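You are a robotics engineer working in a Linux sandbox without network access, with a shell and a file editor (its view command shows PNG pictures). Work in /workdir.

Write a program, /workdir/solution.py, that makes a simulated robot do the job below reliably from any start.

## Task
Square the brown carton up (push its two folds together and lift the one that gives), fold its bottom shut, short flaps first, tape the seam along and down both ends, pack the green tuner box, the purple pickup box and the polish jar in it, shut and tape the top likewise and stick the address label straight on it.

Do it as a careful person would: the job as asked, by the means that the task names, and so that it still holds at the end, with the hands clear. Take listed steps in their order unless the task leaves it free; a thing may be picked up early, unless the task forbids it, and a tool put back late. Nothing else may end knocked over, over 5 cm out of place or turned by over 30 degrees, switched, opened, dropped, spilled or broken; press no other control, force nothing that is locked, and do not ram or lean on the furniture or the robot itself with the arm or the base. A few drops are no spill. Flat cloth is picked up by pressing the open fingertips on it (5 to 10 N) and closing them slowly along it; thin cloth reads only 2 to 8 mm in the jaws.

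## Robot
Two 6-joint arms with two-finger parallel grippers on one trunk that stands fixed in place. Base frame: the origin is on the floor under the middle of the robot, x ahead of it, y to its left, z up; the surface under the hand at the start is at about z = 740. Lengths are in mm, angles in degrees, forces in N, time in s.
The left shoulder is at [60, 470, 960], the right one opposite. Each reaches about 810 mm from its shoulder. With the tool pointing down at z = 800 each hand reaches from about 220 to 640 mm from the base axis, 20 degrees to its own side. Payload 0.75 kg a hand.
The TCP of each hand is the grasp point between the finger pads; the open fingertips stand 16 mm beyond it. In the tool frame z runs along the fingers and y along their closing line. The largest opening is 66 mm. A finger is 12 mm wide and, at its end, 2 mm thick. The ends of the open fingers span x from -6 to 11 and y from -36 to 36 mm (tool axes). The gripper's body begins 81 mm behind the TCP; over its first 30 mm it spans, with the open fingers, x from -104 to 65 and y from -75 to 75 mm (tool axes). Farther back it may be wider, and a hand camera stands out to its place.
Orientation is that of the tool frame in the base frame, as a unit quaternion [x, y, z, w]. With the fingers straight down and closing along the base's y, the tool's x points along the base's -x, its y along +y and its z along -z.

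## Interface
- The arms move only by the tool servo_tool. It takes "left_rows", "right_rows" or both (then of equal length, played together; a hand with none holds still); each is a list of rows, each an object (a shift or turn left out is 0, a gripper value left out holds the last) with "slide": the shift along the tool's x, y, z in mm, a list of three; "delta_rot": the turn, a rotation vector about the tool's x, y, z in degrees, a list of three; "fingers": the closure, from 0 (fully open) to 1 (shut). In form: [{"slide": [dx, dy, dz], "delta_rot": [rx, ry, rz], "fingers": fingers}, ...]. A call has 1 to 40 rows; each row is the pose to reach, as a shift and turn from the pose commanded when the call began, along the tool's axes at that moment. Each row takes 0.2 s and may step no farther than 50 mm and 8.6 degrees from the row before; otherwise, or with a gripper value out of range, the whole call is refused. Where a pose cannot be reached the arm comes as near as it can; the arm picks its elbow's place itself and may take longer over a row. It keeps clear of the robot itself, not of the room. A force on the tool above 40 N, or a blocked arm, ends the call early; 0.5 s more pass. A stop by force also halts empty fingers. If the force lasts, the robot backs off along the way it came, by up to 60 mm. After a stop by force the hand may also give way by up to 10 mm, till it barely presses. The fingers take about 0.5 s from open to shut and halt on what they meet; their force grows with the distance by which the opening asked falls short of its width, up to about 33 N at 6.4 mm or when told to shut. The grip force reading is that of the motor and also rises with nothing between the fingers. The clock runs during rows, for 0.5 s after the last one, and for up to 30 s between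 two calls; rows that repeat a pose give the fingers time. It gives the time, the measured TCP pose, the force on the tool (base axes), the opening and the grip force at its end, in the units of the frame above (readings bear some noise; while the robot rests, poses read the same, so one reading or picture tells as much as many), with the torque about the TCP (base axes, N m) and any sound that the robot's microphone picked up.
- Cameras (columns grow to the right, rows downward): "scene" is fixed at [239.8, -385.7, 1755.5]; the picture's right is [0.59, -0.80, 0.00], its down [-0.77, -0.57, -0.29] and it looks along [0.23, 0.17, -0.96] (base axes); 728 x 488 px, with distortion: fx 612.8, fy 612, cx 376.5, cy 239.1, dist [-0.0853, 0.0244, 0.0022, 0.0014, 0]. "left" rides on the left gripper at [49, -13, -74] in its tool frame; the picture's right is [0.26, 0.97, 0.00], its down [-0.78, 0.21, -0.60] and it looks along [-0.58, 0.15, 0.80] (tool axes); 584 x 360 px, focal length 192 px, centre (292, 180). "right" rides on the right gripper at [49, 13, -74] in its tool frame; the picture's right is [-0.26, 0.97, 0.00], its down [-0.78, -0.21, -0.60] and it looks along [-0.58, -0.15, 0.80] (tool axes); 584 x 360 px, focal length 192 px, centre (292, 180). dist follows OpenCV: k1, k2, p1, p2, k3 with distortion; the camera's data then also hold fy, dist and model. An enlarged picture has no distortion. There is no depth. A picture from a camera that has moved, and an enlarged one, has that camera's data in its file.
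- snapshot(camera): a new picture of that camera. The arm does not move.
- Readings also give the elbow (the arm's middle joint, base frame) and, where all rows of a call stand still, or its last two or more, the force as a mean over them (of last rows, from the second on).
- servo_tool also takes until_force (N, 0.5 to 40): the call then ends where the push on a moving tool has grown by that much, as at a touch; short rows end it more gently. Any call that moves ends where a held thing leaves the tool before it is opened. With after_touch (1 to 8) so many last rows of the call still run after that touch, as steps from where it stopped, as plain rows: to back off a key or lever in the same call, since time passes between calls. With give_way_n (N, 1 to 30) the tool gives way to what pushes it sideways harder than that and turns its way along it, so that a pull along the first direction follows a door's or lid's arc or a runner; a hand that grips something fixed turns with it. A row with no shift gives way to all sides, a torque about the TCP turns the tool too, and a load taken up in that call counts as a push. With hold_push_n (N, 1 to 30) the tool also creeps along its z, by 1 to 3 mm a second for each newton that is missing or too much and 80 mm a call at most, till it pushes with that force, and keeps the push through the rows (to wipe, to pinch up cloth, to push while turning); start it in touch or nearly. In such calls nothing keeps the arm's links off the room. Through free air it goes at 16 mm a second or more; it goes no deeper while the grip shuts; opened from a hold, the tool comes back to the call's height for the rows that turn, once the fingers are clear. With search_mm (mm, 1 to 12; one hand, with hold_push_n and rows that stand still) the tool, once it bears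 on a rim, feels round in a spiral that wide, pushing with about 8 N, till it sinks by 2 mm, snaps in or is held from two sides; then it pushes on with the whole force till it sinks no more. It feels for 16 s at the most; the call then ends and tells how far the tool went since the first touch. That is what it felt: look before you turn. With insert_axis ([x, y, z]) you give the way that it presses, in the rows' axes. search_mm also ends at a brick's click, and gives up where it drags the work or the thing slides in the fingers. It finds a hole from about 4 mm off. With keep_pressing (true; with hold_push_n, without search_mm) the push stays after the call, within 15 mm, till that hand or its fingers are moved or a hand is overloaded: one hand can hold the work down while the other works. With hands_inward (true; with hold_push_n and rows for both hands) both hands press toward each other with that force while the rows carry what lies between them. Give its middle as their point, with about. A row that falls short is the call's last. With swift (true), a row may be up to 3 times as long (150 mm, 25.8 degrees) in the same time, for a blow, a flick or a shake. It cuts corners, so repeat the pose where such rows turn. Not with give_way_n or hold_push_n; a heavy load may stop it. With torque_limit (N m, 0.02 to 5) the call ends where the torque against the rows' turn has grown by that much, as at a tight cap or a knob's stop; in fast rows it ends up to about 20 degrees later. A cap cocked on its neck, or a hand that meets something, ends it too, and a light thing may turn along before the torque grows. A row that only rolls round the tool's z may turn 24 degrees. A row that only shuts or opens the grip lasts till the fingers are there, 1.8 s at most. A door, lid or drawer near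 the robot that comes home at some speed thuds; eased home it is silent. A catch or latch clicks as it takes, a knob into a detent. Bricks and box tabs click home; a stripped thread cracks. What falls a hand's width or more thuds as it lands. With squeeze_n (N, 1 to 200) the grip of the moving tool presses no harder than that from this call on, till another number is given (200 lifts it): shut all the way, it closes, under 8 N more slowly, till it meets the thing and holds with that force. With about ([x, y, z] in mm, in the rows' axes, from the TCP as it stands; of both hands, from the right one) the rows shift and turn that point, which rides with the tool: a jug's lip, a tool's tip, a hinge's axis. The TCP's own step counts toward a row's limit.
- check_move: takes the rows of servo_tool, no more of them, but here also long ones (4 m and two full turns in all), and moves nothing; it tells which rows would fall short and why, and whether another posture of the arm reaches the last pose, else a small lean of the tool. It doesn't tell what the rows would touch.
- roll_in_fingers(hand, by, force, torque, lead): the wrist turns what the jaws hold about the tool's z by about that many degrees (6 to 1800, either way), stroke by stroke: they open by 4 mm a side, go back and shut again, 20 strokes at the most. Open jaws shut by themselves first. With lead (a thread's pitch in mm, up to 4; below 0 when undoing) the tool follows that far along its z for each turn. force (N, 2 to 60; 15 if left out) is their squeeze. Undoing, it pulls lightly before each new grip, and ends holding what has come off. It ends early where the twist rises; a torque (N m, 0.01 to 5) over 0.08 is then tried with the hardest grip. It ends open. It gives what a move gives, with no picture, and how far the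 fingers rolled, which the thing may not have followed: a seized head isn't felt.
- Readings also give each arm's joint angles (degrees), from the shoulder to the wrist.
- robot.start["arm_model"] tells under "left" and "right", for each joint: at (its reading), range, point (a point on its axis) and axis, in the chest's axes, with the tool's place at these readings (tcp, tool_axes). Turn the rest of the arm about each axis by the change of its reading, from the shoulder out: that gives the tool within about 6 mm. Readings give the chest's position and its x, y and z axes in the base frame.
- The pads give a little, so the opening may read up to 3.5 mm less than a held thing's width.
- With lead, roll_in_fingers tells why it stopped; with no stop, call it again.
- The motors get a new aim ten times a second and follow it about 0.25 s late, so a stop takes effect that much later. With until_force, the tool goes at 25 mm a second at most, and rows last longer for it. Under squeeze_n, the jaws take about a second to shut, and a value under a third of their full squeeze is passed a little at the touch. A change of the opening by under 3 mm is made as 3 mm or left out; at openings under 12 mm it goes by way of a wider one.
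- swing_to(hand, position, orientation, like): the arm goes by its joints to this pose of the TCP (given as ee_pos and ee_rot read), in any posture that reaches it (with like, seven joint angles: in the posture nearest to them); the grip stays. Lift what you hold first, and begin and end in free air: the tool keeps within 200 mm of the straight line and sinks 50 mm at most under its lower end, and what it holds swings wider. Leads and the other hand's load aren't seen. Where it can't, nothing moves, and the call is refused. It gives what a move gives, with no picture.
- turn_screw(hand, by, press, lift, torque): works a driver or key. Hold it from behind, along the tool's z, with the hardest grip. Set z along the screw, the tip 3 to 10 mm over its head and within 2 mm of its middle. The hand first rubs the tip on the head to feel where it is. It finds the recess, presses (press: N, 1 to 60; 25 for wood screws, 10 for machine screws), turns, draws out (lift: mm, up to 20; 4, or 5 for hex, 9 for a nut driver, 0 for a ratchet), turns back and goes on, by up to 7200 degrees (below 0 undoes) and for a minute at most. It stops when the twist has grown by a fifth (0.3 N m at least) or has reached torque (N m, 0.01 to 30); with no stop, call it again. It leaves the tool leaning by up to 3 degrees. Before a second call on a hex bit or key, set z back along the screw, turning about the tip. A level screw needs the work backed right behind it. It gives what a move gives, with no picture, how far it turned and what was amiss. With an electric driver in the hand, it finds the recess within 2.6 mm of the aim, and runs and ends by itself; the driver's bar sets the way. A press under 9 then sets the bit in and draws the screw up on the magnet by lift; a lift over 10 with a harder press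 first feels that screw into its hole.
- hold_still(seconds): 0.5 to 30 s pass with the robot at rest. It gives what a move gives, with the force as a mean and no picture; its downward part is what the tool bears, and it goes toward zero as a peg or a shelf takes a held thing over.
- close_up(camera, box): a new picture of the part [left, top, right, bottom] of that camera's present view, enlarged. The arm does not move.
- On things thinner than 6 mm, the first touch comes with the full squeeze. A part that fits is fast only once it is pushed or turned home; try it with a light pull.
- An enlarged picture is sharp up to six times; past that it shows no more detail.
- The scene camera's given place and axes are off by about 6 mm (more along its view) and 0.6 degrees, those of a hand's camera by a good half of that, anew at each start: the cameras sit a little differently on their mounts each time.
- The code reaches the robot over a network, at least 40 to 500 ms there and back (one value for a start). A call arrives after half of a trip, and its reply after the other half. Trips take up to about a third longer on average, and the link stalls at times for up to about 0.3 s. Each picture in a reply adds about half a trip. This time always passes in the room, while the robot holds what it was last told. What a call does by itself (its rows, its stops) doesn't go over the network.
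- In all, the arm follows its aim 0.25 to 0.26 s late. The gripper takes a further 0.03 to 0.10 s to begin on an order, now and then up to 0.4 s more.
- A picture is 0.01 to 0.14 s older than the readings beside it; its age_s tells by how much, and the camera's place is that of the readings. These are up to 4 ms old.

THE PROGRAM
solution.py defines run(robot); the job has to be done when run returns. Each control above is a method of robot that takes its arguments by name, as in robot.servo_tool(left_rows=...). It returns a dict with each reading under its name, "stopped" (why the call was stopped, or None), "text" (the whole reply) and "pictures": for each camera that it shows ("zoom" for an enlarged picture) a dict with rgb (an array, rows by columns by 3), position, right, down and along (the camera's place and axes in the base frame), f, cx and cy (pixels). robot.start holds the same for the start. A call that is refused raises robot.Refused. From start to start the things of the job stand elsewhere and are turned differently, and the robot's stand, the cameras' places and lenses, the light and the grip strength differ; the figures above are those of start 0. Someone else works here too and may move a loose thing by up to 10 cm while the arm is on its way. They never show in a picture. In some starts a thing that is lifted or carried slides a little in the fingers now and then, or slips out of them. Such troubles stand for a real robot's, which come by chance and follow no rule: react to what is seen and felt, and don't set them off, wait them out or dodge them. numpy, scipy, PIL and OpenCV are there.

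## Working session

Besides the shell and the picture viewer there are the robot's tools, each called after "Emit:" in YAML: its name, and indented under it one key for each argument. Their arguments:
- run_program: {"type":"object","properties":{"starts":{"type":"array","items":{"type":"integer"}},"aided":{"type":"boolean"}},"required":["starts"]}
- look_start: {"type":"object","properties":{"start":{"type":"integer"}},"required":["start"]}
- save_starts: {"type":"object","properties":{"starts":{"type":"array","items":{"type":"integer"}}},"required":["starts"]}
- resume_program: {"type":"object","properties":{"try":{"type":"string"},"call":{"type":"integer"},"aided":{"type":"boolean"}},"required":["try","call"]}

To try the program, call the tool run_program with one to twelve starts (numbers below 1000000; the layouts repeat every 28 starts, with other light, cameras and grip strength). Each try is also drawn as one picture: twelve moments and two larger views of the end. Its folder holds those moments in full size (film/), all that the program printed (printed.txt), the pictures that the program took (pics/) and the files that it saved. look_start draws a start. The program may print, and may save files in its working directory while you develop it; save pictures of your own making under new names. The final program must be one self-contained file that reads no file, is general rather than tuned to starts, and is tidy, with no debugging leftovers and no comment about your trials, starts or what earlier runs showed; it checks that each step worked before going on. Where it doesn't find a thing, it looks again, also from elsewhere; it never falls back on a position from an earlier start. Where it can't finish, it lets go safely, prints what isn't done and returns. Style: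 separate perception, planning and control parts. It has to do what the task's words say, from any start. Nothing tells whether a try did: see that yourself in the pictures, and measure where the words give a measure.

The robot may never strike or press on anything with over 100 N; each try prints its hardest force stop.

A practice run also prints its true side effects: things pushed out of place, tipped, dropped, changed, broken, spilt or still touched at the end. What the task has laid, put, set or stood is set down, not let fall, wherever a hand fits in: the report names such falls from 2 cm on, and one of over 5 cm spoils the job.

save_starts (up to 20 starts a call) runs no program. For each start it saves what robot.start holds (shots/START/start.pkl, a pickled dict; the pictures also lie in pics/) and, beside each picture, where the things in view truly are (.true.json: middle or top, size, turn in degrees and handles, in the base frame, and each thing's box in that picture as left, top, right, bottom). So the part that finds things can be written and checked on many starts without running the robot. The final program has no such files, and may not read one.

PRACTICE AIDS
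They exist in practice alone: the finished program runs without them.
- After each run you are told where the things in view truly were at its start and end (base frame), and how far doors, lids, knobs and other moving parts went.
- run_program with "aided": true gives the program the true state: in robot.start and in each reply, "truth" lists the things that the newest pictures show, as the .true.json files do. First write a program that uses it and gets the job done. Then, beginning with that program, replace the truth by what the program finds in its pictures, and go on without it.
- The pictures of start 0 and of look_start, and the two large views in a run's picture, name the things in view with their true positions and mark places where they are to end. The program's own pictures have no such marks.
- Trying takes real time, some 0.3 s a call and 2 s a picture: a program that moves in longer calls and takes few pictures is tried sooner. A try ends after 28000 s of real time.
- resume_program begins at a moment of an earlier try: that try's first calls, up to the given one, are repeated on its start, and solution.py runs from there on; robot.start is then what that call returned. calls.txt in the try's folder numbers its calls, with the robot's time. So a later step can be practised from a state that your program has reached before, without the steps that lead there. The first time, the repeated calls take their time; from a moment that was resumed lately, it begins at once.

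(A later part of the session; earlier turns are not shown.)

```bash
cd /workdir; cat dev/job.py | sed -n 1,420p
```

```text
OVERVIEWS = {'left': [((440, 150), -30, 65, 480), ((430, -230), -75, 48, 600), ((430, -230), -50, 45, 520, -50),
                      ((430, -230), -100, 42, 570, 40), ((430, -230), -75, 45, 520, 150), ((430, -120), -50, 65, 480, -110)],
             'right': [((430, -230), 20, 60, 520), ((430, -230), 75, 45, 520), ((430, -230), -15, 48, 480, -20),
                       ((430, -230), 40, 75, 470, -60), ((430, -230), 50, 52, 470, 140), ((440, -560), -10, 65, 480)]}
REGIONS = {'flat carton': ((430, -140), (200, 220)), 'tape gun': ((480, -570), (220, 260)), 'label feeder': ((570, 110), (220, 230)),
           'leaflet': ((690, -170), (150, 220))}
TRIES = 5
SQUEEZE = 13.0
STORE = ((10, -82), (10, 0), (10, 82))


class Job:
    """The steps of the job, and what is known between them."""

    def __init__(self, robot):
        self.rig = Rig(robot)
        self.sight = Sight(self.rig)
        self.things = dict(things_of_the_job(), carton=Carton())
        self.fixed = [Block(pose((600, 0, 780)), (900, 2400, 100)), Block(pose((760, -150, 880)), (400, 700, 280))]
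        self.held = dict.fromkeys(HANDS)
        self.busy, self.on_gun = [], GUN_GRASP

    @property
    def carton(self):
        return self.things['carton']

    def blocks(self, *without):
        return self.fixed + [b for name, t in self.things.items() if t.values is not None and name not in without for b in t.blocks]

    def travel(self, hand, T, fingers=None, then=(), without=()):
        """Takes a hand round the obstacles to a pose from which it can go on through the poses in then."""
        rig, other = self.rig, HANDS[hand == 'left']
        path = [T] + route(T, then, 60, 15)
        flip = int(min(ease(hand, path, 1), 12) > min(ease(hand, path, 0), 12) + 2)
        qs = postures(hand, T) or postures(hand, shifted(T, 60 * direction(bearing(hand, T[:3, 3]) + 180))) or [rig.arm[hand].want] * 2
        q, arm = nearest(hand, T, qs[flip]), rig.arm[hand]
        blocks = self.blocks(*without) + arm_blocks(other, rig.arm[other].q)
        for attempt in range(3):
            way = way_round(hand, arm.want, q, blocks, self.held[hand], attempt)
            stop = rig.drive({hand: way}, None if fingers is None else {hand: fingers}, push={hand: np.zeros(3)})['stopped']
            if not stop and not (arm.in_step and np.linalg.norm(arm.lag) < 14):
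                rig.swing(hand, q)
            if np.abs(arm.q - q).max() < 12:
                return
            arm.stay()
            if stop and 'left the tool' in stop:
                continue
            rig.move(hand, shifted(arm.goal, 40 * Z))
        raise Trouble('the %s arm does not get through' % hand)

    def holds(self, hand, width):
        return max(width - 6, 0.8) < self.rig.arm[hand].width < width + 4

    def rest(self, hand):
        self.travel(hand, pose((290, 430 * SIDE[hand], 1010), level(0, 90)))

    def look_at(self, hand, point, distance=330.0, turn=0.0):
        """A picture of a point, from as steeply above as the arm can."""
        blocks = self.blocks()
        options = [(looking(hand, point, bearing(hand, point) + turn + t, down, d), abs(down - 62) / 60 + abs(t) / 90 + (d - distance) / 400)
                   for t in (0, -20, 20) for down in (75, 62, 50, 40) for d in distance + vec(0, 70, 150, 250)]
        T, _ = best(options, lambda o: o[1] + strain(hand, o[:1]) + shortfall(clearance(o[:1], blocks), 40, 30), 'look')
        self.travel(hand, T)
        return self.sight.view(hand)

    def look_for(self, hand, thing, middle, reach):
        """Looks for a thing from several sides."""
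        views = []
        for turn, distance in ((0, 380), (35, 420), (-35, 420), (0, 520)):
            views += [self.look_at(hand, (*middle, thing.z), distance, turn)]
            if locate(views[-1:], thing, middle, reach) or locate(views + [self.sight.view('scene')], thing, middle, reach):
                return
        raise Trouble('the %s is not to be seen' % thing.name)

    def survey(self):
        """Finds the things, and with them how far the arms' readings are off."""
        views, carton = [], self.things['flat carton']
        for i in range(len(OVERVIEWS['left'])):
            for hand in HANDS:
                point, *way = OVERVIEWS[hand][i]
                self.travel(hand, looking(hand, (*point, TABLE), *way), fingers=float(i not in (0, 5)))
            views += [self.sight.view(camera) for camera in HANDS + ('scene',) * (i in (0, 5))]
        open_views = views[:2] + views[-3:-1]
        carton.values, _ = search(views, carton, *REGIONS[carton.name])
        if self.sight.calibrate([carton], views, open_views, (40, 30, 24, 16, 10, 6, 4)) < 0.6:
            raise Trouble('the flat carton is not to be seen')
        regions = {name: REGIONS.get(name, ((410, 130), (220, 260))) for name in ('tape gun', 'label feeder', *ITEMS)}
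        found = [self.things[name] for name, region in regions.items() if locate(views, self.things[name], *region)]
        self.sight.calibrate([carton] + found, views, open_views, (6, 4, 3, 3))
        for name, region in regions.items():
            if self.things[name].values is None:
                self.look_for('right' if name == 'tape gun' else 'left', self.things[name], *region)
        locate_leaflet(views, self.things['leaflet'], *REGIONS['leaflet'])
        print('leaflet',self.things['leaflet'].values)
        self.fixed = []
        self.things['carton'], carton.values = lying(carton.frame, 2.0), None

    def pick(self, hand, thing, options):
        """Takes up a thing that is to be packed, by one of the options, which begin with a grasp and its cost; gives that option."""
        rig = self.rig
        for _ in range(6):
            blocks = self.blocks(thing.name)
            before = thing.frame
            option = best(options, lambda g: pick_cost(hand, before @ g[0], blocks) + g[1], 'reach the ' + thing.name, 8)
            grasp = option[0]
            self.travel(hand, above(before @ grasp), 0, [before @ grasp])
            if not locate([self.sight.view(hand)], thing, thing.values[:2], 25):
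                self.look_for(hand, thing, thing.values[:2], 150)
                continue
            if len(thing.turns) > 1:
                thing.values[2] = heading(before[:, 0]) + wrapped(thing.values[2] - heading(before[:, 0]), 180)
            if gap(before, thing.frame)[0] > 20 or gap(before, thing.frame)[1] > 15:
                continue
            T = thing.frame @ grasp
            rig.move(hand, above(T, 45), mm=20)
            rig.move(hand, T, mm=12)
            if not rig.reply['stopped'] and rig.arm[hand].lag[2] > -8:
                rig.grip(hand, 1)
                self.held[hand] = apply(inv(grasp), item_points(thing.name))
                rig.move(hand, *way_up(hand, T, self.held[hand], blocks), mm=15)
                if self.holds(hand, ITEMS[thing.name][1]):
                    return option
                rig.move(hand, T, mm=15)
                rig.grip(hand, 0)
                self.held[hand] = None
            rig.move(hand, above(T))
        raise Trouble('the %s could not be taken up' % thing.name)

    def put(self, hand, T, closure=0.0):
        """Sets the held thing down from above and lets go."""
        rig, arm = self.rig, self.rig.arm[hand]
        rig.trim(hand)
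        rig.move(hand, shifted(T, 12 * Z), mm=20)
        rig.move(hand, shifted(T, -2 * Z), mm=5)
        arm.load, arm.point, self.held[hand] = [], vec(0, 0, 16), None
        rig.grip(hand, closure)
        arm.bias[:] = 0

    def clear_table(self):
        """Sets the things that are to be packed on the robot's platform, where both hands reach them."""
        rig, waiting = self.rig, list(ITEMS)
        for spot in STORE:
            room = {name: min(pick_cost('left', self.things[name].frame @ g, self.blocks(name)) + cost for g, cost in grasps_of(name))
                    for name in waiting}
            thing = self.things[min(room, key=room.get)]
            grasp, _ = self.pick('left', thing, grasps_of(thing.name))
            upright = pose(grasp[:3, 3], jaws_level(grasp[:3, :3]))
            turns = [t - heading(grasp[:3, 1]) for t in (90, 270)]
            turn = best(turns, lambda t: pick_cost('left', place(*spot, t, SHELF) @ upright, [POST]), 'reach the platform')
            T = place(*spot, turn, SHELF) @ upright
            self.travel('left', shifted(T, 60 * Z), then=[T], without=[thing.name])
            self.put('left', T)
            rig.move('left', shifted(T, 60 * Z))
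            thing.values, thing.z = vec(*spot, turn), SHELF
            waiting.remove(thing.name)

    def watch(self, *hands):
        """Takes hands out of the way, to where they see the carton from their own side."""
        middle, blocks = self.carton.frame[:3, 3], self.blocks()
        for hand in hands:
            options = [(looking(hand, middle, -SIDE[hand] * azimuth, down, distance), abs(azimuth - 80) / 50 + abs(down - 42) / 30 + abs(distance - 500) / 200)
                       for azimuth in (65, 80, 95) for down in (32, 42, 52) for distance in (440, 500, 560)]
            T, _ = best(options, lambda o: o[1] + strain(hand, o[:1]) + shortfall(clearance(o[:1], blocks), 60, 30), 'watch the carton')
            self.travel(hand, T)

    def see_carton(self, flaps=3.0, others=()):
        """Finds the carton anew, and tells whether it is where it was thought to be; others are what else it may be like."""
        before, free = self.carton, [h for h in HANDS if h not in self.busy]
        for attempt in range(3):
            if attempt == 1:
                self.watch(*free)
            views = [self.look_at(h, before.frame[:3, 3], 450) if attempt == 2 and h in free else self.sight.view(h) for h in HANDS]
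            views += [self.sight.view('scene')]
            carton, agreement = fit_carton(views, before, flaps)
            if agreement < 0.7:
                guess = max((search_carton(views, c, 144, 35) for c in (before, *others)), key=lambda c: brown_area(views, c))
                carton, agreement = max([(carton, agreement), fit_carton(views, guess, flaps)], key=lambda pair: pair[1])
            if agreement > 0.55:
                self.things['carton'] = carton
                shift, turn = gap(carton.frame, before.frame)
                return attempt == 0 and shift < 20 and turn < 10
        raise Trouble('the carton is not to be seen')

    def follow_carton(self):
        """Sees how far the carton has given way to the hands, which stay on it."""
        carton, agreement = fit_carton([self.sight.view(camera) for camera in HANDS + ('scene',)], self.carton, 8.0)
        print('   follow #%d %.2f'%(self.rig.robot.n,agreement),I(carton.values))
        if agreement > 0.6:
            self.carton.values[:4] = carton.values[:4]; print('     err',true_carton())

    def slide_flat(self):
        """Presses on the flat carton and slides it to where there is room; tells whether it was there already."""
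        rig, here = self.rig, self.carton.base
        F = plan_flat(here, self.blocks('carton'))
        print('plan flat',F[:2,3],'%.0f'%heading(F[:,0]))
        if F is here:
            return True
        grasps = [pose((0, -85, 26), level(a, 90)) for a in range(0, 360, 30)]
        grasp = best(grasps, lambda g: strain('right', [above(here @ g), here @ g, F @ g]), 'slide the carton')
        self.watch('left')
        self.travel('right', above(here @ grasp), 0, [here @ grasp])
        if self.see_carton():
            rig.move('right', shifted(here @ grasp, 10 * Z), mm=20)
            rig.touch('right', -Z, 24, 3)
            height = rig.goal('right')[2, 3] - (here @ grasp)[2, 3]
            rig.move('right', shifted(here @ grasp, height * Z), push=-3 * Z)
            rig.move('right', shifted(F @ grasp, height * Z), mm=8, deg=2)
            rig.move('right', shifted(F @ grasp, height * Z), push=-3 * Z + 2.5 * unit((F - here)[:3, 3] + 1e-6))
            rig.move('right', shifted(F @ grasp, 20 * Z), above(F @ grasp), push=0 * Z)
            self.carton.values[:3] = lying(F, 0).values[:3]
            self.watch('right')
            return self.see_carton()
        return False

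    def lift_fold(self, force):
        """Pushes the lying carton's folds together, lifts the right one, and bends the corners past square so that they stay."""
        rig, corner = self.rig, self.carton.values[3]
        corner = corner if corner > 7 else 2.0
        ways = squarings(self.carton.base, self.blocks('carton'))
        way, slide = best(ways, ways.get, 'square the carton', 12)
        print('plan',way,slide,'%.1f'%ways[way,slide])
        stop = stop_pose(self.carton.base, *way)
        self.travel('left', shifted(stop, 60 * Z), 1, [stop])
        self.travel('right', notch_pose(self.carton.base, corner, -24, 70), 0)
        if not self.see_carton():
            return
        F, rise = self.carton.base, 0.0
        rig.both(shifted(stop_pose(F, *way), 12 * Z), notch_pose(F, corner, -24, 6), mm=15)
        if not rig.touch('left', -Z, 30, 6):
            raise Trouble('the left hand does not find the table')
        if corner < 7:
            rig.touch('right', -Z, 30, 2.5, 2)
            rise = np.clip(rig.at('right')[2, 3] - notch_pose(F, corner)[2, 3] + 8, -6, 6)
        rig.move('right', notch_pose(F, corner, -24, rise))
        rig.move('right', notch_pose(F, corner, -8, rise), mm=6)
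        if rig.touch('right', F[:3, 1], 56, 4):
            F = F @ pose((0, (rig.at('right') - notch_pose(F, corner))[:3, 3] @ F[:3, 1], 0))
            print('   rise %.1f shift %.1f'%(rise,(F-self.carton.base)[:3,3]@F[:3,1]))

            def lift(*angles):
                return [notch_pose(F, a, np.interp(a, (4, 8, 11, 20, 90), (8, 17, 17, 8, 4)), rise + np.interp(a, (60, 90), (0, -3)))
                        for a in np.arange(*angles)]

            squeeze = np.outer(np.interp(np.arange(30), (0, 5, 12, 29), (0, force, force, 0)), F[:3, 1])
            rig.play({'right': lift(corner + 1, corner + 30.5, 1.0), 'left': [rig.goal('left')]}, push={'right': squeeze, 'left': -squeeze}); show('lifted'); truth()
            if rig.arm['right'].lag @ F[:3, 1] > 13.5 and corner < 7:
                rig.play({'right': lift(corner + 30, corner, -2.0)})
            elif not rig.play({'right': lift(min(corner + 32, 90), 91, 2.0)})['stopped']:
                show('90','right'); truth()
                self.bend_corners(F, slide, rise - 3)
        rig.move('right', shifted(rig.goal('right'), 70 * Z - 20 * F[:3, 1]), mm=15)
        rig.move('left', shifted(rig.goal('left'), 30 * Z + 10 * F[:3, 1]))

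    def bend_corners(self, F, slide, rise):
        """Goes on from the lifted fold, past square and back."""
        rig = self.rig
        rig.move('left', shifted(rig.at('left'), 3 * Z))
        if slide:
            rig.both(*(shifted(rig.goal(h), -slide * F[:3, 1]) for h in HANDS), mm=8)
            F = F @ pose((0, -slide, 0))
        rig.play({'right': [notch_pose(F, a, 4, rise) for a in (91, 92, 92)]}, push={'right': -8 * Z})
        rig.move('left', shifted(rig.goal('left'), 12 * F[:3, 1] + 20 * Z), mm=15)
        self.things['carton'] = lying(F, 90.0)
        self.watch('left'); truth('slid')
        rig.play({'right': [notch_pose(F, a, 4, rise) for a in np.linspace(93, OVERBENT, 16)]}, push={'right': 0 * Z}); show('over','right'); truth()
        rig.play({'right': [notch_pose(F, a, 4, rise + 5) for a in np.linspace(OVERBENT, 84, 14)]})

    def square_up(self):
        for attempt in range(TRIES + 2):
            if self.carton.values[3] < 12 and not self.slide_flat():
                continue
            self.lift_fold(min(3 + 3 * attempt, 12))
            self.watch('right', 'left')
            self.see_carton(others=[lying(self.carton.base, a) for a in (2, 25, 50, 70, 90)])
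            if self.carton.values[3] > 70:
                return
        raise Trouble('the carton would not open')

    def stand_up(self):
        """Takes the squared carton by a short flap and stands it up, its bottom on top."""
        rig = self.rig
        for _ in range(TRIES):
            hand, (spot, grasp) = 'right', plan_tipping(self.carton.base, self.blocks('carton'))
            W = place(*spot)
            print('plan',spot,grasp)
            path = tipping_path(self.carton.base, W, grasp)
            self.travel(hand, shifted(path[0], 90 * Z), 0.3, path)
            if not self.see_carton():
                continue
            F, corner = self.carton.base, self.carton.values[3]
            lean = -(grasp[1] + 88.5) / np.tan(np.radians(corner)) * F[:3, 1]
            rig.move(hand, *(shifted(tipping_pose(F, W, 0, grasp, back), lean) for back in (42, 0)), mm=12)
            rig.grip(hand, 1)
            if self.holds(hand, CARD):
                rig.move(hand, tipping_pose(F, W, 0, grasp), mm=6)
                rig.play({hand: [tipping_pose(F, W, a, grasp) for a in np.arange(2.5, 91, 2.5)]}); show('up',hand)
                self.things['carton'] = Carton((*spot[:2], spot[2] + 6, 82, 0, 0, 0, 0), Carton.BOTTOM_UP)
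            rig.grip(hand, 0.3)
            rig.move(hand, *(path[:1] if self.carton.z == Carton.LYING else path[-2:]), mm=12)
            self.watch(hand)
            self.see_carton(others=[lying(blend(F, W, k), 80) for k in (0, 1)])
            if self.carton.z == Carton.BOTTOM_UP:
                return
        raise Trouble('the carton could not be stood up')

    def take_flap(self, hand, side, plan, start=FROM_ABOVE):
        """A hand comes from start and pinches an upright flap; plan gives the grasp and poses that are to follow. Gives the grasp."""
        rig = self.rig

        def on_it(away):
            H, angle = self.carton.hinge(side), self.carton.values[4 + SIDES.index(side)]
            return shifted(flap_pose(H, grasp, angle, angle), H[:3, :3] @ rot(X, -angle) @ (away * start))

        for _ in range(TRIES):
            grasp, then = plan()
            self.travel(hand, on_it(1), 0.3, then)
            if not self.see_carton():
                continue
            rig.move(hand, on_it(0.7), on_it(0), mm=12)
            rig.grip(hand, 1)
            if self.holds(hand, CARD):
                self.busy.append(hand)
                return grasp
            rig.grip(hand, 0.3)
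            rig.move(hand, on_it(1))
        raise Trouble('the %s flap could not be taken' % side)

    def leave_flap(self, hand, way=FROM_ABOVE):
        self.rig.grip(hand, 0.3, push={hand: 0 * Z})
        self.rig.move(hand, shifted(self.rig.goal(hand), way))
        self.busy.remove(hand)

    def take_right(self, spot, blocks=()):
        """The right hand takes the right flap and slides the carton by it to a spot, where it can fold it; gives the grasp."""
        there = standing(spot, self.carton.z)

        def moved():
            carton = Carton((*spot, *self.carton.values[3:]), self.carton.z)
            carton.values[:2] += 0.7 * (there.hinge('back') - carton.hinge('back'))[:2, 3]
            return carton

        def plan():
            grasp = best(SHORT_GRASPS, lambda g: short_fold_cost(there, g, self.blocks('carton') + list(blocks))
                         + strain('right', [flap_pose(c.hinge('right'), g, 0, 0, height=z) for c, z in ((self.carton, 135), (moved(), 62))]),
                         'fold the right flap', 8)
            return grasp, [flap_pose(c.hinge('right'), grasp, a, a) for c, a in ((moved(), 0), (there, 48))]

        self.watch('left')
        grasp = self.take_flap('right', 'right', plan)
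        self.rig.move('right', *(flap_pose(c.hinge('right'), grasp, 0, 0) for c in (self.carton, moved())), mm=6, deg=2)
        self.things['carton'] = moved()
        return grasp

    def spread(self, hand, side, grasp):
        """Bends a pinched long flap outward."""
        self.turn_flap(hand, self.carton.hinge(side), grasp, SPREADING)
        self.carton.values[4 + SIDES.index(side)] = 0; truth('spread')

    def take_front(self):
        def plan():
            grasp = plan_front_pinch(self.carton, self.blocks('carton'))
            return grasp, [flap_pose(self.carton.hinge('front'), grasp, *row) for row in SPREADING[::2]]

        return self.take_flap('right', 'front', plan)

    def pull_square(self, there, grasp, right):
        """The left hand takes the back flap and, against the right one, pulls the corners square."""
        path = back_flap_path(there, grasp)
        self.take_flap('left', 'back', lambda: (grasp, path))
        pull = 3 * there.frame[:3, 0] * (there.z == Carton.BOTTOM_UP)
        self.rig.both(path[0], flap_pose(there.hinge('right'), right, 0, 0), mm=5, deg=2, push={'left': pull, 'right': -pull}, loose=True)
        self.carton.values[:4] = there.values[:4]; show('square'); truth()

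    def move_to_work(self):
        for _ in range(TRIES):
            spot = plan_work(self.carton.z, self.blocks('carton'), self.carton.values[:2])
            shift, turn = gap(self.carton.base, place(*spot))
            if shift < 10 and turn < 4:
                return
            self.take_right(spot)
            self.leave_flap('right')
            if self.see_carton():
                return

    def turn_flap(self, hand, H, grasp, rows, **options):
        """Takes a hand on a flap through rows of flap angle, hand's turn, opening and height; with no opening it pinches."""
        return self.rig.play({hand: [flap_pose(H, grasp, *row) for row in rows]},
                             {hand: [1.0 if row[2] <= CARD else 1 - row[2] / 66 for row in rows]}, loose=True, **options)

    def fold_right(self, grasp):
        """Bends the pinched right flap in, and pushes it on so far that it stays bent."""
        H = self.carton.hinge('right')
        self.turn_flap('right', H, grasp, [(a, a, CARD, 62) for a in np.linspace(0, 48, 9)] + fold_stages(48, SHORT_FOLD), push={'right': 0 * Z})
        show('short','right'); truth()
        self.rig.move('right', *(shifted(flap_pose(H, grasp, 90, 0, 56, 58), z * Z) for z in (0, 115)), mm=20)
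        self.busy.remove('right')
        self.carton.values[6] = 50

    def press_down(self, hand, T, force, most):
        """Takes a hand down to a pose against the flaps' spring, pushing as hard as it takes."""
        rig, arm = self.rig, self.rig.arm[hand]
        rig.move(hand, T, mm=7, push=-force * Z, loose=True)
        while arm.lag[2] < -3.5 and force < most:
            force = min(force + 1 - arm.lag[2] / 5, most)
            rig.move(hand, T, push=-force * Z, loose=True)
        show('press %.0f'%force,hand)

    def pin_right(self, pin):
        """The right hand holds the right flap down, which also keeps the corners square."""
        path = pin_path(self.carton, pin)
        self.travel('right', shifted(path[0], 25 * Z), 1, path)
        self.busy.append('right')
        self.follow_carton()
        path = pin_path(self.carton, pin)
        self.rig.move('right', *path[:2], mm=15, push=0 * Z)
        self.press_down('right', path[2], 7, 20); truth()
        self.carton.values[6] = 100
        self.follow_carton()

    def fold_left(self, grasp):
```

```bash
cd /workdir; cat dev/job.py | sed -n 421,730p
```

```text
        """The left hand's inner finger bends the left flap in by its top, then pushes it down near its hinge."""
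        rig = self.rig
        self.leave_flap('left')
        self.busy.append('left')
        self.travel('left', shifted(left_push(self.carton.hinge('back'), grasp, -20, 62, 66), 50 * Z), 0, back_flap_path(self.carton, grasp)[1:])
        self.follow_carton()
        H, self.carton.values[4] = self.carton.hinge('back'), 100
        for radius, opening, angles in ((62, 66, np.arange(-20, 66, 5.0)), (39, 40, np.arange(15, 101, 5.0))):
            rig.move('left', left_push(H, grasp, angles[0], 62, 66), mm=15, push=0 * Z)
            rig.move('left', left_push(H, grasp, angles[0], radius, opening), mm=10, fingers=1 - opening / 66)
            forces = [H[:3, :3] @ ry(-a) @ X * -0.7 * crease_torque(a, WIDTH) / radius for a in angles]
            rig.play({'left': [left_push(H, grasp, a, radius, opening) for a in angles]}, push={'left': forces}); show('pushed','left'); truth()
        self.press_down('left', left_push(H, grasp, 100), 7.5, 19); truth('low')

    def fold_back(self, low, pin, high):
        """The left hand bends the back flap over the short ones; the right one takes it over from there and presses it flat."""
        rig, H, pin = self.rig, self.carton.hinge('back'), pin_path(self.carton, pin)
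        rig.play({'left': [lever_pose(H, low, turn) for turn in (0, 0, *np.linspace(0, LEVERED, 5))]}, {'left': 1 - 22 / 66}, loose=True); show('24','left'); truth()
        rig.play({'left': [low_pinch(H, low, a) for a in (LEVERED, LEVERED, *np.linspace(LEVERED, PINCH_FOLD, 7))]}, {'left': 1},
                 push={'left': -4 * Z}, loose=True); show('56','left'); truth()
        T = high_pinch(H, high, 50, 50)
        rig.move('right', pin[1], shifted(pin[1], 30 * Z - 45 * H[:3, 0]), mm=20, push=0 * Z); truth('unpinned')
        rig.move('right', T @ pose((0, 0, -55)), fingers=0.35)
        rig.move('right', T, mm=12)
        rig.grip('right', 1); show('taken'); truth()
        rows = [(10, 0), (18, 0), (26, 0)] + [(26, back) for back in (5, 10, 17, 25, 35, 47, 60)]
        path = [low_pinch(H, low, PINCH_FOLD - 3, *row) for row in rows]
        path += [shifted(path[-1], x * H[:3, 0]) for x in (10, 20, 30, 40)]
        rig.play({'left': path, 'right': [high_pinch(H, high, 54, 54)]}, {'left': [1 - row[0] / 66 for row in rows]},
                 push={'left': np.zeros((len(path), 3)), 'right': -3 * Z}, loose=True); show('handed'); truth()
        for rows in (FLATTENING + TILTING, SHUTTING):
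            self.flatten('right', H, high, rows, 13)
        rig.move('left', shifted(rig.goal('left'), 60 * Z))
        self.busy.remove('left')

    def flatten(self, hand, H, grasp, rows, force):
        """Takes a hand on a long flap through rows of the flap's angle, the hand's turn and the opening, and presses."""
        self.rig.play({hand: [high_pinch(H, grasp, *row) for row in rows]}, {hand: [1 - row[2] / 66 * (row[2] > CARD) for row in rows]},
                      push={hand: [np.interp(row[0], (0, 56, 66, 91), (0, 3, 9, 13)) * -Z for row in rows]}, loose=True); show('flat',hand); truth()
        self.press_down(hand, self.rig.goal(hand), force, force + 3)

    def fold_front(self, grasp):
        """The left hand folds the front flap, and ends with a fingertip on either long flap."""
        self.take_flap('left', 'front', lambda: (grasp[:3], front_flap_path(self.carton, grasp)), FROM_THE_END)
        self.flatten('left', self.carton.hinge('front'), grasp, [(a, a, CARD) for a in range(0, 56, 6)] + FLATTENING + STRADDLING, 19)

    def close_flaps(self):
        """Folds the short flaps and then the long ones; the left hand stays on the seam."""
        rig, blocks = self.rig, self.blocks('carton')
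        if self.carton.z == Carton.TOP_UP:
            self.watch('left')
            self.spread('right', 'front', self.take_front())
            self.leave_flap('right')
        spot = plan_work(self.carton.z, blocks, self.carton.values[:2])
        there = standing(spot, self.carton.z)
        back, pin = best(BACK_GRASPS, lambda g: back_flap_cost(there, g, blocks), 'fold the back flap', 12), plan_pin(there, blocks)
        hold, way = best(FRONT_GRASPS, lambda g: front_flap_cost(there, g, blocks), 'fold the front flap', 12), plan_high_pinch(there, pin, blocks)
        print('plan',back,pin,way,hold)
        grasp = self.take_right(spot, arm_blocks('left', posture('left', back_flap_path(there, back)[0]))[2:]); truth('slid')
        self.pull_square(there, back, grasp)
        self.spread('left', 'back', back)
        self.fold_right(grasp)
        self.take_flap('right', 'back', lambda: (best(BACK_HOLDS, lambda g: holding_cost(self.carton, g, blocks), 'hold the carton', 12), ()), FROM_NEAR)
        self.fold_left(back)
        self.leave_flap('right', FROM_NEAR)
        self.pin_right(pin)
        self.fold_back(back, pin, way)
        self.carton.values[[4, 6, 7]] = 90
        self.fold_front(hold)
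        self.carton.values[4:] = 90
        rig.move('right', shifted(rig.goal('right'), 70 * Z), push=0 * Z, mm=20); show('hold','left')
        self.busy.remove('right')

    def take_gun(self):
        rig, gun = self.rig, self.things['tape gun']
        for _ in range(TRIES):
            before = gun.frame
            T = plan_gun(before, GUN_GRASP)
            self.travel('right', shifted(T, 110 * Z), 0.2, [T])
            if not locate([self.sight.view('right')], gun, gun.values[:2], 30):
                self.look_for('right', gun, gun.values[:2], 160)
            if gap(before, gun.frame)[0] > 20 or gap(before, gun.frame)[1] > 10:
                continue
            T = gun.frame @ inv(before) @ T
            rig.move('right', shifted(T, 50 * Z), mm=15)
            rig.move('right', T, mm=10)
            rig.grip('right', 1)
            arm, self.on_gun = rig.arm['right'], GUN_GRASP
            arm.load, arm.point = [(3, apply(inv(GUN_GRASP), (-15, -8, 0)), 3 * Z)], apply(inv(GUN_GRASP), ROLLER)
            self.held['right'] = apply(inv(GUN_GRASP), GUN)
            rig.move('right', shifted(T, 110 * Z), mm=10); show('gun','right'); print('   gun err',err(gun)); truth(); print('   ',TRUTH.get('red tape gun'))
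            if self.holds('right', 22):
                return
            self.put('right', T)
        raise Trouble('the tape gun could not be taken up')

    def return_gun(self):
        T = plan_gun(self.things['tape gun'].frame, self.on_gun)
        self.travel('right', shifted(T, 90 * Z), then=[T], without=['tape gun'])
        self.put('right', T, 0.2)
        self.rig.move('right', shifted(T, 100 * Z), mm=12)

    def see_gun(self, U):
        """Shows the gun to the cameras beside the carton's right end, to learn how it lies in the fingers."""
        rig = self.rig
        for row in GUN_SHOWN:
            rig.move('right', gun_pose(U, *row, self.on_gun), mm=15)
            views = [self.sight.view(camera) for camera in ('scene', 'left')]; keep('gun',views,rig.at('right'),self.on_gun,self.carton.values,self.carton.z,TRUTH.get('red tape gun'))
            for view in views:
                view.hide(self.carton.solids, 3)
            grasp, agreement = fit_gun(views, rig.at('right'), self.on_gun)
            if agreement > 0.45:
                self.on_gun = grasp
                return
        raise Trouble('the tape gun is not to be seen in the hand')

    def heard(self, sound):
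        return bool(re.search(r'heard:.*\b' + sound, self.rig.reply['text']))

    def roll(self, U, rows, step=6.0):
        """Takes the roller from the first of some rows through the others."""
        rows = np.array(rows, float)
        counts = np.ceil(np.max(np.abs(np.diff(rows, axis=0)) / (step, step, 4, 3, 3), axis=1)).astype(int).clip(1)
        rows = np.vstack([np.linspace(a, b, n + 1)[1:] for a, b, n in zip(rows, rows[1:], counts)])
        self.rig.play({'right': gun_path(U, rows, self.on_gun)}, push={'right': [U[:3, :3] @ vec(r[3], 0, r[4]) for r in rows]}, loose=True)
        show_gun(U)

    def roller(self, U):
        return apply(inv(U) @ self.rig.at('right') @ inv(self.on_gun), ROLLER)

    def feel_wall(self, U, row):
        """Presses the roller on an end wall; gives the seam's frame, set right by where that wall is met."""
        for _ in range(TRIES):
            off = self.roller(U)[0] - row[0]
            if abs(off) < 3:
                break
            U = shifted(U, off * U[:3, 0])
            self.roll(U, [row, row])
        return U

    def start_tape(self, U):
        """Presses the tape's end on the right end wall and rolls up that wall; gives the seam's frame as it was felt."""
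        rig = self.rig
        for _ in range(TRIES):
            rig.move('right', *gun_path(U, TAPE_START, self.on_gun), mm=15, push=0 * Z)
            rig.trim('right')
            self.roll(U, TAPE_START[-1:] + [(*TAPE_UP[0][:3], 0, 0), TAPE_UP[0]], 4)
            U = self.feel_wall(U, TAPE_UP[0])
            self.roll(U, TAPE_UP, 4)
            if self.heard('rip'):
                return U
            rig.move('right', shifted(rig.goal('right'), -25 * U[:3, 0]), mm=10, push=0 * Z)
        raise Trouble('the tape would not catch')

    def end_tape(self, U):
        """Rolls on till the roller sinks over the left end's edge, goes down that wall and cuts the tape."""
        x, *rest = TAPE_ALONG[-1]
        top = self.roller(U)[2]
        while self.roller(U)[2] > top - 5:
            top, x = max(top, self.roller(U)[2]), x + 5
            if x > 185:
                raise Trouble('the roller does not find the end of the carton')
            self.roll(U, [(x, *rest)] * 2)
        U = shifted(U, (self.roller(U)[0] - TAPE_DOWN[0][0]) * U[:3, 0]); print('   edge',I((U-self.carton.seam)[:3,3]@U[:3,:3]))
        self.roll(U, [(TAPE_DOWN[0][0], *rest)] + TAPE_DOWN[:3], 4)
        U = self.feel_wall(U, TAPE_DOWN[2]); print('   wall',I((U-self.carton.seam)[:3,3]@U[:3,:3]))
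        self.roll(U, TAPE_DOWN[2:], 4); zoom(apply(U,(130,0,0)),130)
        for rows in zip(TAPE_DOWN[-1:] + TAPE_CUT, TAPE_CUT):
            self.roll(U, rows)
            if self.heard('snap'):
                break

    def tape(self):
        """Tapes the seam, which the left hand holds shut, from the right end wall to the left one."""
        rig = self.rig
        self.watch('right')
        self.see_carton()
        U = self.carton.seam
        point, way = plan_steadying(self.carton, self.blocks('carton'))
        print('plan',point,way)
        self.take_gun()
        path = gun_path(U, TAPE_START + TAPE_OVER + TAPE_ALONG)
        self.travel('right', gun_pose(U, *GUN_SHOWN[0]), then=path, without=['tape gun'])
        self.see_gun(U)
        U = self.start_tape(U); print('   felt',I((U-self.carton.seam)[:3,3]@U[:3,:3]))
        self.roll(U, TAPE_UP[-1:] + TAPE_OVER); truth()
        rig.move('left', shifted(rig.goal('left'), 20 * Z + 25 * U[:3, 0]), push=0 * Z, mm=15)
        rig.move('left', reaching(U, np.add(point, (20, -10, 25)), way), reaching(U, np.add(point, (0, 0, 6)), way), fingers=1)
        rig.move('left', reaching(U, np.add(point, (0, 0, -2)), way), mm=2, push=-16 * Z); show('steady','left')
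        self.roll(U, TAPE_OVER[-1:] + TAPE_ALONG, 7); truth()
        self.end_tape(U)
        truth()
        rig.move('right', shifted(rig.goal('right'), 25 * U[:3, 0] + 10 * Z), push=0 * Z, mm=8)
        rig.move('right', *gun_path(U, TAPE_OFF, self.on_gun), mm=20)
        rig.arm['right'].bias[:] = 0
        self.busy.remove('left')
        rig.move('left', shifted(rig.goal('left'), 50 * Z), push=0 * Z)
        self.return_gun()
        self.watch(*HANDS); zoom(apply(U,(125,0,-20)),90,'left'); zoom(apply(U,(-125,0,-20)),90,'right'); zoom(U[:3,3],130); keep('tape',[self.sight.view(c) for c in HANDS+('scene',)],self.carton.values,self.carton.z)

    def turn_over(self):
        """Takes the carton between both hands, rolls it over and sets it down on its bottom."""
        rig = self.rig
        for _ in range(TRIES):
            spot, rows, grasps = plan_turning(self.carton, self.blocks('carton'))
            print('plan',spot,grasps)
            for hand in HANDS:
                path = carrying_path(rows, hand, *grasps[hand])
                self.travel(hand, path[0], 0, path[1:])
            if self.see_carton(1.0):
                break
        start = self.carton.frame @ pose(R=rot(X, 180)) @ BALANCE
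        rows = [(blend(start, rows[0][0], min(1, i / 20)) @ inv(rows[0][0]) @ M, a, b) for i, (M, a, b) in enumerate(rows)]
        paths = {h: carrying_path(rows, h, *grasps[h])[1:-1] for h in HANDS}
        inward = {h: np.array([-SIDE[h] * M[:3, 0] for M, _, _ in rows]) for h in HANDS}
        rig.both(*(shifted(paths[h][0], -16 * inward[h][0]) for h in HANDS), mm=15)
        rig.both(*(paths[h][0] for h in HANDS), mm=4)
        rig.play({h: paths[h][:1] * 4 for h in HANDS}, push={h: SQUEEZE * inward[h][0] for h in HANDS}); show('held'); truth()
        for a, b in ((1, 21), (21, 29), (29, 61), (61, 73)):
            rig.play({h: paths[h][a:b] for h in HANDS}, push={h: SQUEEZE * inward[h][a:b] for h in HANDS}, loose=True); held_at(b)
        for height in (22, 14, 7, 1, -4):
            rig.both(*(shifted(paths[h][-1], height * Z) for h in HANDS), mm=4, loose=True); held_at(height)
            if sum(rig.arm[h].lag[2] for h in HANDS) < -12:
                break
        ends = {h: shifted(rig.goal(h), -rig.arm[h].lag[2] * Z) for h in HANDS}
        rig.both(*(shifted(ends[h], -12 * inward[h][-1]) for h in HANDS), mm=3, push=dict.fromkeys(HANDS, 0 * Z), loose=True)
        rig.both(*(shifted(ends[h], -20 * inward[h][-1] + 45 * Z) for h in HANDS), mm=15)
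        self.things['carton'] = standing(spot, Carton.TOP_UP)
        self.watch(*HANDS)
        self.see_carton()

    def pack(self):
        """Takes the things from the platform and sets them in the carton."""
        rig, inside = self.rig, []
        for name in PACKING:
            thing = self.things[name]
            self.watch('left')
            grasp, cost, turn = self.pick('right', thing, packings('right', self.carton, name, wall_blocks(self.carton) + inside))
            print('plan pack',name[:5],I(grasp[:3,3]),I(100*grasp[:3,2]),'%.1f'%cost)
            thing.values = None
            for _ in range(TRIES):
                path = packing_path(packed_frame(self.carton, name, turn) @ grasp)
                self.travel('right', path[0], then=path)
                if self.see_carton():
                    break
            F = packed_frame(self.carton, name, turn)
            path = packing_path(F @ grasp)
            rig.trim('right')
            rig.move('right', *path[:-1], mm=15)
            self.put('right', path[-1]); show('put','right')
            rig.move('right', path[0], mm=20)
            inside.append(standing_block(F, ITEMS[name])); rig.robot.snapshot(camera='right'); print('   in', I(F[:3,3]), TRUTH.get(name,{}).get('centre'))

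    def take_label(self):
        """Pinches the label where it stands out from the feeder and peels it off; gives the pinch and how to lay the label."""
        rig, feeder = self.rig, self.things['label feeder']
        for _ in range(TRIES):
            middle = apply(feeder.frame, ON_FEEDER[:3, 3])
            if not locate([self.look_at('left', middle, 240)], feeder, feeder.values[:2], 30):
                self.look_for('left', feeder, feeder.values[:2], 160)
            pinch, slope, *laying = plan_label(feeder, self.carton, self.blocks('label feeder', 'carton'))
            print('plan label',pinch,slope,laying,err(feeder))
            path = peeling_path(feeder.frame @ ON_FEEDER, pinch, slope)
            self.travel('left', path[0], 0.55, path)
            rig.move('left', path[1], mm=15)
            rig.trim('left')
            rig.move('left', path[2], mm=6); zoom(middle,70); zoom(middle,70,'right')
            rig.grip('left', 1); show('pinched','left')
            rig.move('left', *path[3:5], mm=3, loose=True); show('peeled','left'); zoom(middle,70); zoom(middle,70,'right')
            rig.move('left', path[5], mm=10, loose=True); show('up','left'); print('   ',TRUTH.get('address label'))
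            self.held['left'] = lattice((-55, 65), (0,), (16, 75))
            return pinch, *laying

    def dab(self, F, way, points):
        """The right hand's fingertips press on a label at points that are each given by x and the jaws' opening."""
        steps = [(x, opening, z, force) for x, opening in points for z, force in ((9, 0), (9, 0), (4, 0), (0, 3), (-1, 8), (-1, 8), (-1, 8), (9, 0))]
        self.rig.play({'right': [reaching(F, (x, 0, z), way) for x, _, z, _ in steps]}, {'right': [1 - s[1] / 66 for s in steps]},
                      push={'right': [-s[3] * Z for s in steps]}, loose=True)

    def label(self):
        """Lays the label on the carton's top, across the seam's direction, and presses it on."""
        rig = self.rig
        self.watch('right')
        pinch, slope, shift = self.take_label()
        F = label_place(self.carton, shift)
        path = laying_path(F, pinch, slope)
        way = plan_dabbing(F, path[4])
        self.travel('left', path[0], then=path)
        self.travel('right', reaching(F, (50, 0, 110), way), 0)
        rig.move('left', path[1], mm=12)
        rig.trim('left'); rig.move('left', path[1]); zoom(F[:3,3],70); zoom(F[:3,3],70,'right'); print('   ',TRUTH.get('address label'))
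        rig.move('left', *path[2:5], mm=2.5, loose=True); show('laid','left'); zoom(F[:3,3],70,'right')
        rig.move('right', reaching(F, (14, 0, 20), way), mm=15)
        self.dab(F, way, [(14, 58), (14, 30), (14, 0)])
        rig.move('right', reaching(F, (8, 0, 4), way), reaching(F, (8, 0, -1), way), mm=3, push=-8 * Z)
        rig.move('left', shifted(path[4], 5 * Z), fingers=0.82, loose=True)
        rig.move('left', path[5], mm=3, loose=True); show('left off'); zoom(F[:3,3],70)
        rig.move('left', path[6], mm=15, loose=True)
        self.held['left'], rig.arm['left'].bias[:] = None, 0
        rig.move('right', reaching(F, (8, 0, 9), way), push=0 * Z)
        self.dab(F, way, [(0, 0), (0, 30), (0, 58), (-14, 58), (-14, 30), (-14, 0)])
        rig.move('right', reaching(F, (12, 0, 90), way), fingers=0, loose=True); zoom(F[:3,3],70); zoom(F[:3,3],70,'right'); print('   ',I(F[:3,3]),'%.0f'%heading(F[:,0]),TRUTH.get('address label'))
```

```bash
cd /workdir; grep -n "GUN_GRASP\|^TAPE_\|^GUN_SHOWN" dev/plan.py; sed -n '/^GUN_GRASP/,/^def plan_work/p' dev/plan.py; cat dev/shape.py | sed -n 1,185p
```

```text
307:GUN_GRASP = pose((-80, -22.5, -3), ry(-38) @ np.diag([1.0, -1, -1]))
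310:GUN_SHOWN = [(-185, -20, -30), (-195, 20, -12), (-175, 30, -40)]
311:TAPE_START = [(-165, -52, -34, 0, 0), (-150, -52, -34, 0, 0)]
312:TAPE_UP = [(-135.5, -52, -34, 6, 0), (-135.5, -28, -30, 6, 2), (-135.5, -4, -26, 5, 3)]
313:TAPE_OVER = [(-134, 12, -22, 4, 4), (-130, 24, -15, 3, 4), (-115, 25, -10, 3, 0), (-100, 18, -10, 3, -8), (-40, 17, -12, 3, -10), (20, 17, -12, 3, -10)]
314:TAPE_ALONG = [(45, 17, 8, 3, -10), (70, 17, 32, 3, -9), (100, 17, 58, 2, -8)]
315:TAPE_DOWN = [(135.5, 6, 59, 0, -5), (135.5, -8, 61, -2, -4), (135.5, -14, 61, -4, -3), (135.5, -30, 60, -4, -3), (135.5, -46, 56, -4, -3)]
316:TAPE_CUT = [(136, -48, 44, -4, -3), (138, -52, 37, -4, -3), (138, -60, 37, -4, -3), (138, -67, 37, -4, -3), (139, -74, 39, -4, -3)]
317:TAPE_OFF = [(168, -15, 40), (168, 30, 40), (145, 75, 40)]
332:def gun_pose(U, x, z, lean, grasp=GUN_GRASP):
339:def gun_path(U, rows, grasp=GUN_GRASP):
364:    gun = [Block(T @ inv(GUN_GRASP) @ pose(middle), size) for T in path for size, middle in (((108, 108, 58), (0, 0, 0)), ((70, 60, 58), (85, -46, 0)))]
GUN_GRASP = pose((-80, -22.5, -3), ry(-38) @ np.diag([1.0, -1, -1]))

# The roller's way by the seam, in rows of x, z, the handle's lean, and the push along x and z.
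GUN_SHOWN = [(-185, -20, -30), (-195, 20, -12), (-175, 30, -40)]
TAPE_START = [(-165, -52, -34, 0, 0), (-150, -52, -34, 0, 0)]
TAPE_UP = [(-135.5, -52, -34, 6, 0), (-135.5, -28, -30, 6, 2), (-135.5, -4, -26, 5, 3)]
TAPE_OVER = [(-134, 12, -22, 4, 4), (-130, 24, -15, 3, 4), (-115, 25, -10, 3, 0), (-100, 18, -10, 3, -8), (-40, 17, -12, 3, -10), (20, 17, -12, 3, -10)]
TAPE_ALONG = [(45, 17, 8, 3, -10), (70, 17, 32, 3, -9), (100, 17, 58, 2, -8)]
TAPE_DOWN = [(135.5, 6, 59, 0, -5), (135.5, -8, 61, -2, -4), (135.5, -14, 61, -4, -3), (135.5, -30, 60, -4, -3), (135.5, -46, 56, -4, -3)]
TAPE_CUT = [(136, -48, 44, -4, -3), (138, -52, 37, -4, -3), (138, -60, 37, -4, -3), (138, -67, 37, -4, -3), (139, -74, 39, -4, -3)]
TAPE_OFF = [(168, -15, 40), (168, 30, 40), (145, 75, 40)]


def plan_gun(F, grasp):
    """The hand's pose on the lying gun, swivelled a little where the wrist needs that."""
    T = F @ pose(29 * Z) @ grasp
    options = {turn: pose(T[:3, 3], rz(turn) @ T[:3, :3]) for turn in (0, -5, 5, -10, 10, -14, 14)}

    def cost(turn):
        T = options[turn]
        return strain('right', line(shifted(T, 120 * Z), T, 10)) + (turn / 16) ** 2

    return options[best(options, cost, 'reach the tape gun', 12)]


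def gun_pose(U, x, z, lean, grasp=GUN_GRASP):
    """The tool pose that has the gun's roller at a point by the seam, its handle leaning toward the left end."""
    down = -(ry(lean) @ Z)
    R = np.column_stack([down, np.cross(Y, down), Y])
    return U @ pose(vec(x, 0, z) - R @ ROLLER, R) @ grasp


def gun_path(U, rows, grasp=GUN_GRASP):
    return [gun_pose(U, *row[:3], grasp) for row in rows]


def bent_strain(path):
    """Where the right hand bears a weight or has to press, its elbow has to stay well bent."""
    path = path[:1] + route(path[0], path[1:], 60, 15)
    margin_left = ease('right', path)
    if margin_left <= 0:
        return 99.0
    return shortfall(margin_left, 20, 3) + shortfall(follow('right', path, postures('right', path[0])[0])[:, 2].min(), 62, 45)


def tape_cost(carton):
    return bent_strain(gun_path(carton.seam, TAPE_START[:1] + TAPE_OVER[1::2] + TAPE_ALONG + TAPE_DOWN[::2] + TAPE_CUT[-1:]))


def pressing_cost(carton):
    return bent_strain([high_pinch(carton.hinge('back'), (-97, -52, 180, -25), *row) for row in FLATTENING[::3] + TILTING[::2] + SHUTTING[-1:]])


def plan_steadying(carton, blocks):
    """Where the left hand presses on the back flap while the gun goes by."""
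    path = gun_path(carton.seam, TAPE_OVER[-1:] + TAPE_ALONG + TAPE_DOWN[::2] + TAPE_CUT[-1:])
    path = route(path[0], path[1:], 20, 10)
    gun = [Block(T @ inv(GUN_GRASP) @ pose(middle), size) for T in path for size, middle in (((108, 108, 58), (0, 0, 0)), ((70, 60, 58), (85, -46, 0)))]

    def cost(option):
        T = reaching(carton.seam, (option[0], -68, SURFACE), option[1:])
        return (strain('left', [shifted(T, 40 * Z), T]) + shortfall(clearance([T], gun, 0), 20, 8) + shortfall(clearance([T], blocks, 0), 25, 8)
                + option[0] / 200 + (50 - option[2]) / 80)

    x, *way = best([(x, azimuth, down, roll) for x in (30, 55, 80) for azimuth in (130, 140, 150) for down in (30, 40, 50) for roll in (0,)],
                   cost, 'steady the carton')
    return (x, -68, SURFACE), way


def plan_work(z, blocks, near):
def lattice(xs, ys, zs):
    return np.array(np.meshgrid(xs, ys, zs), float).reshape(3, -1).T


def cuboid(size, middle=(0, 0, 0)):
    return lattice(*[(-s / 2, s / 2) for s in size]) + middle


def cylinder(radius, low, high, n=20):
    a = np.linspace(0, 2 * np.pi, n, endpoint=False)
    return np.array([(radius * np.cos(t), radius * np.sin(t), z) for t in a for z in (low, high)])


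def place(x, y, yaw, z=TABLE):
    return pose((x, y, z), rz(yaw))


def heading(v):
    return np.degrees(np.arctan2(v[1], v[0]))


def wrapped(angle, period=360.0):
    return (angle + period / 2) % period - period / 2


LENGTH, WIDTH, WALL, FLAP, CARD = 240.0, 170.0, 101.0, 85.5, 3.5
SIDES = ('left', 'front', 'right', 'back')


def wall_frames(corner):
    """Frames in the middle of the carton's walls (x along the wall, y inward, z toward the upper flaps) and their lengths.

    The carton's own frame has x along the seam toward the left and y toward the front wall; corner is 90 when it is square.
    """
    c, s = WIDTH / 2 * np.cos(np.radians(corner)), WIDTH / 2 * np.sin(np.radians(corner))
    ends = np.array([(LENGTH / 2 - c, -s, 0), (LENGTH / 2 + c, s, 0), (c - LENGTH / 2, s, 0), (-LENGTH / 2 - c, -s, 0)])
    return [(pose((a + b) / 2, rz(heading(b - a))) @ pose((0, -CARD / 2, 0)), length)
            for a, b, length in zip(ends, np.roll(ends, -1, axis=0), (WIDTH, LENGTH) * 2)]


def hinge_height(length):
    return 51.0 if length == LENGTH else 47.0


def carton_solids(K, corner, upper, lower):
    """The twelve panels of the carton; upper and lower give the angles by which its flaps are folded in."""
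    out = []
    for (F, length), up, down in zip(wall_frames(corner), upper, lower):
        h = hinge_height(length)
        out.append(apply(K @ F, cuboid((length, CARD, 2 * h))))
        for k, angle in ((1, up), (-1, down)):
            c, s = np.cos(np.radians(angle)), np.sin(np.radians(angle))
            panel = cuboid((length - 3, CARD, FLAP), (0, 0, FLAP / 2)) @ np.array([[1, 0, 0], [0, c, -s], [0, s, c]])
            out.append(apply(K @ F, (panel + (0, 0, h)) * (1, 1, k)))
    return out


def lying_frame(x, y, yaw, corner):
    """The carton's frame when its front wall lies at this place on the table, the bottom flaps toward the robot."""
    c, s = WIDTH / 2 * np.cos(np.radians(corner)), WIDTH / 2 * np.sin(np.radians(corner))
    return place(x, y, yaw) @ pose((0, -c, CARD + s), np.column_stack([Y, -Z, -X]))


class Carton:
    """The carton: values are x, y, its turn, its corner's angle and the angles of the upper flaps; z tells how it stands."""

    name = 'carton'
    LYING, BOTTOM_UP, TOP_UP = TABLE, TABLE + 136.5, TABLE + 53.5

    def __init__(self, values=None, z=TABLE):
        self.values, self.z = None if values is None else np.array(values, float), z

    @property
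    def base(self):
        return place(*self.values[:3])

    @property
    def frame(self):
        x, y, yaw, corner = self.values[:4]
        return lying_frame(x, y, yaw, corner) if self.z == self.LYING else place(x, y, yaw + 90, self.z)

    @property
    def seam(self):
        """The frame in the middle of the upper opening, at the height of the short flaps' hinges."""
        return self.frame @ pose((0, 0, hinge_height(WIDTH)))

    def hinge(self, side):
        """The frame on an upper flap's hinge: x along it, y inward, z up."""
        F, length = wall_frames(self.values[3])[SIDES.index(side)]
        return self.frame @ F @ pose((0, 0, hinge_height(length)))

    @property
    def solids(self):
        return carton_solids(self.frame, self.values[3], self.values[4:], [90.0 * (self.z == self.TOP_UP)] * 4)

    def parts(self, values):
        return {'brown': Carton(values, self.z).solids}

    @property
    def blocks(self):
        P = apply(inv(self.base), np.vstack(self.solids))
        return [Block(self.base @ pose((P.min(0) + P.max(0)) / 2), np.ptp(P, axis=0))]


ITEMS = {'green tuner box': (115.0, 50.0, 34.0), 'purple pickup box': (90.0, 52.0, 38.0), 'polish jar': (52.0, 52.0, 42.0)}
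FEEDER, LABEL = (120.0, 118.0, 75.0), (46.0, 76.0, 0.4)
EASEL = pose(R=ry(30))
HANDLE = cuboid((129, 18, 29), (-125, -24, 0))
ROLL = cylinder(52.5, -23, 25, 24) + (0, 1.5, 0)
ROLLER = vec(105.0, -63.5, 0)
ON_ROLLER = cylinder(12, -23, 25, 12) + ROLLER
STRIP = np.array([(x, y, z) for x, y in ((47, 23), (46, 22), (95, -70), (94, -71)) for z in (-23, 25)], float)
GUN = np.vstack([cylinder(54, -29, 29, 8), lattice((94, 118), (-74, -38), (-29, 29)), lattice((-193, -130), (-33, -11), (-18, 18))])


def item_solids(name, T):
    size = ITEMS[name]
    return [apply(T, cylinder(size[0] / 2, 0, size[2]) if name == 'polish jar' else cuboid(size, (0, 0, size[2] / 2)))]


def finger_points(opening, side):
    return np.vstack([lattice((-3 - 0.25 * d, 11 + 0.24 * d), [side * (opening / 2 + w) for w in (0, 2 + 0.36 * d)], (16 - d,))
                      for d in (0, 20, 42, 65)])


BODY = np.vstack([lattice((-25, 25), (-75, -38, 0, 38, 75), (-72, -97)),
                  lattice((-104, -65), (-22, 22), (-81, -108, -135)),
                  lattice((45, 66), (-22, 22), (-66, -86)),
                  lattice((-32, 32), (-28, 28), (-120, -160, -200, -225))])
FOREARM = lattice((-30, 30), (-30, 30), (0, 75, 150, 225, 290))


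def hand_points(opening=66.0):
    """Points on the outside of a hand, in the tool frame."""
    return np.vstack([finger_points(opening, -1), finger_points(opening, 1), BODY])


class Block:
    """An obstacle: a box given by the pose of its middle and its size."""

    def __init__(self, T, size):
        self.T, self.half = T, np.asarray(size, float) / 2

    def distance(self, points):
        d = np.abs((points - self.T[:3, 3]) @ self.T[:3, :3]) - self.half
        return np.linalg.norm(np.maximum(d, 0), axis=-1) + np.minimum(d.max(axis=-1), 0)

    @property
    def corners(self):
        return apply(self.T, cuboid(2 * self.half))


def standing_block(T, size):
    return Block(T @ pose((0, 0, size[2] / 2)), size)


SHELF = 833.0
PLATFORM = Block(pose((-120, 0, SHELF - 200)), (600, 1180, 400))
POST = Block(pose((-250, 0, 1200)), (240, 240, 800))
TOP = Block(pose((600, 0, TABLE - 100)), (900, 2400, 200))


def column(hand):
    return Block(pose((60, 470 * SIDE[hand], 900)), (150, 150, 180))


def arm_blocks(hand, q):
    upper, fore, _, tool = links(hand, q)
    return [Block(upper @ pose((15, 0, 150)), (110, 80, 380)), Block(fore @ pose((0, 0, 150)), (70, 75, 340)),
            Block(tool @ pose((-19, 0, -105)), (172, 50, 75)), Block(tool @ pose((0, 0, -85)), (52, 152, 30)),
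            Block(tool @ pose((0, 0, -28)), (44, 100, 88)), Block(tool @ pose((0, 0, -165)), (66, 60, 130))]


def direction(azimuth, down=0.0):
    return rz(azimuth) @ ry(down) @ X


def level(azimuth, down, roll=0.0):
    """Tool axes with the fingers pointing this way and the jaws level, the camera under them; then rolled."""
    return aim(direction(azimuth, down), direction(azimuth + 90)) @ rz(roll)


def leaning(way, angle):
    """The direction that leans from straight down toward a level direction by this angle."""
    return -Z * np.cos(np.radians(angle)) + unit(way) * np.sin(np.radians(angle))
```

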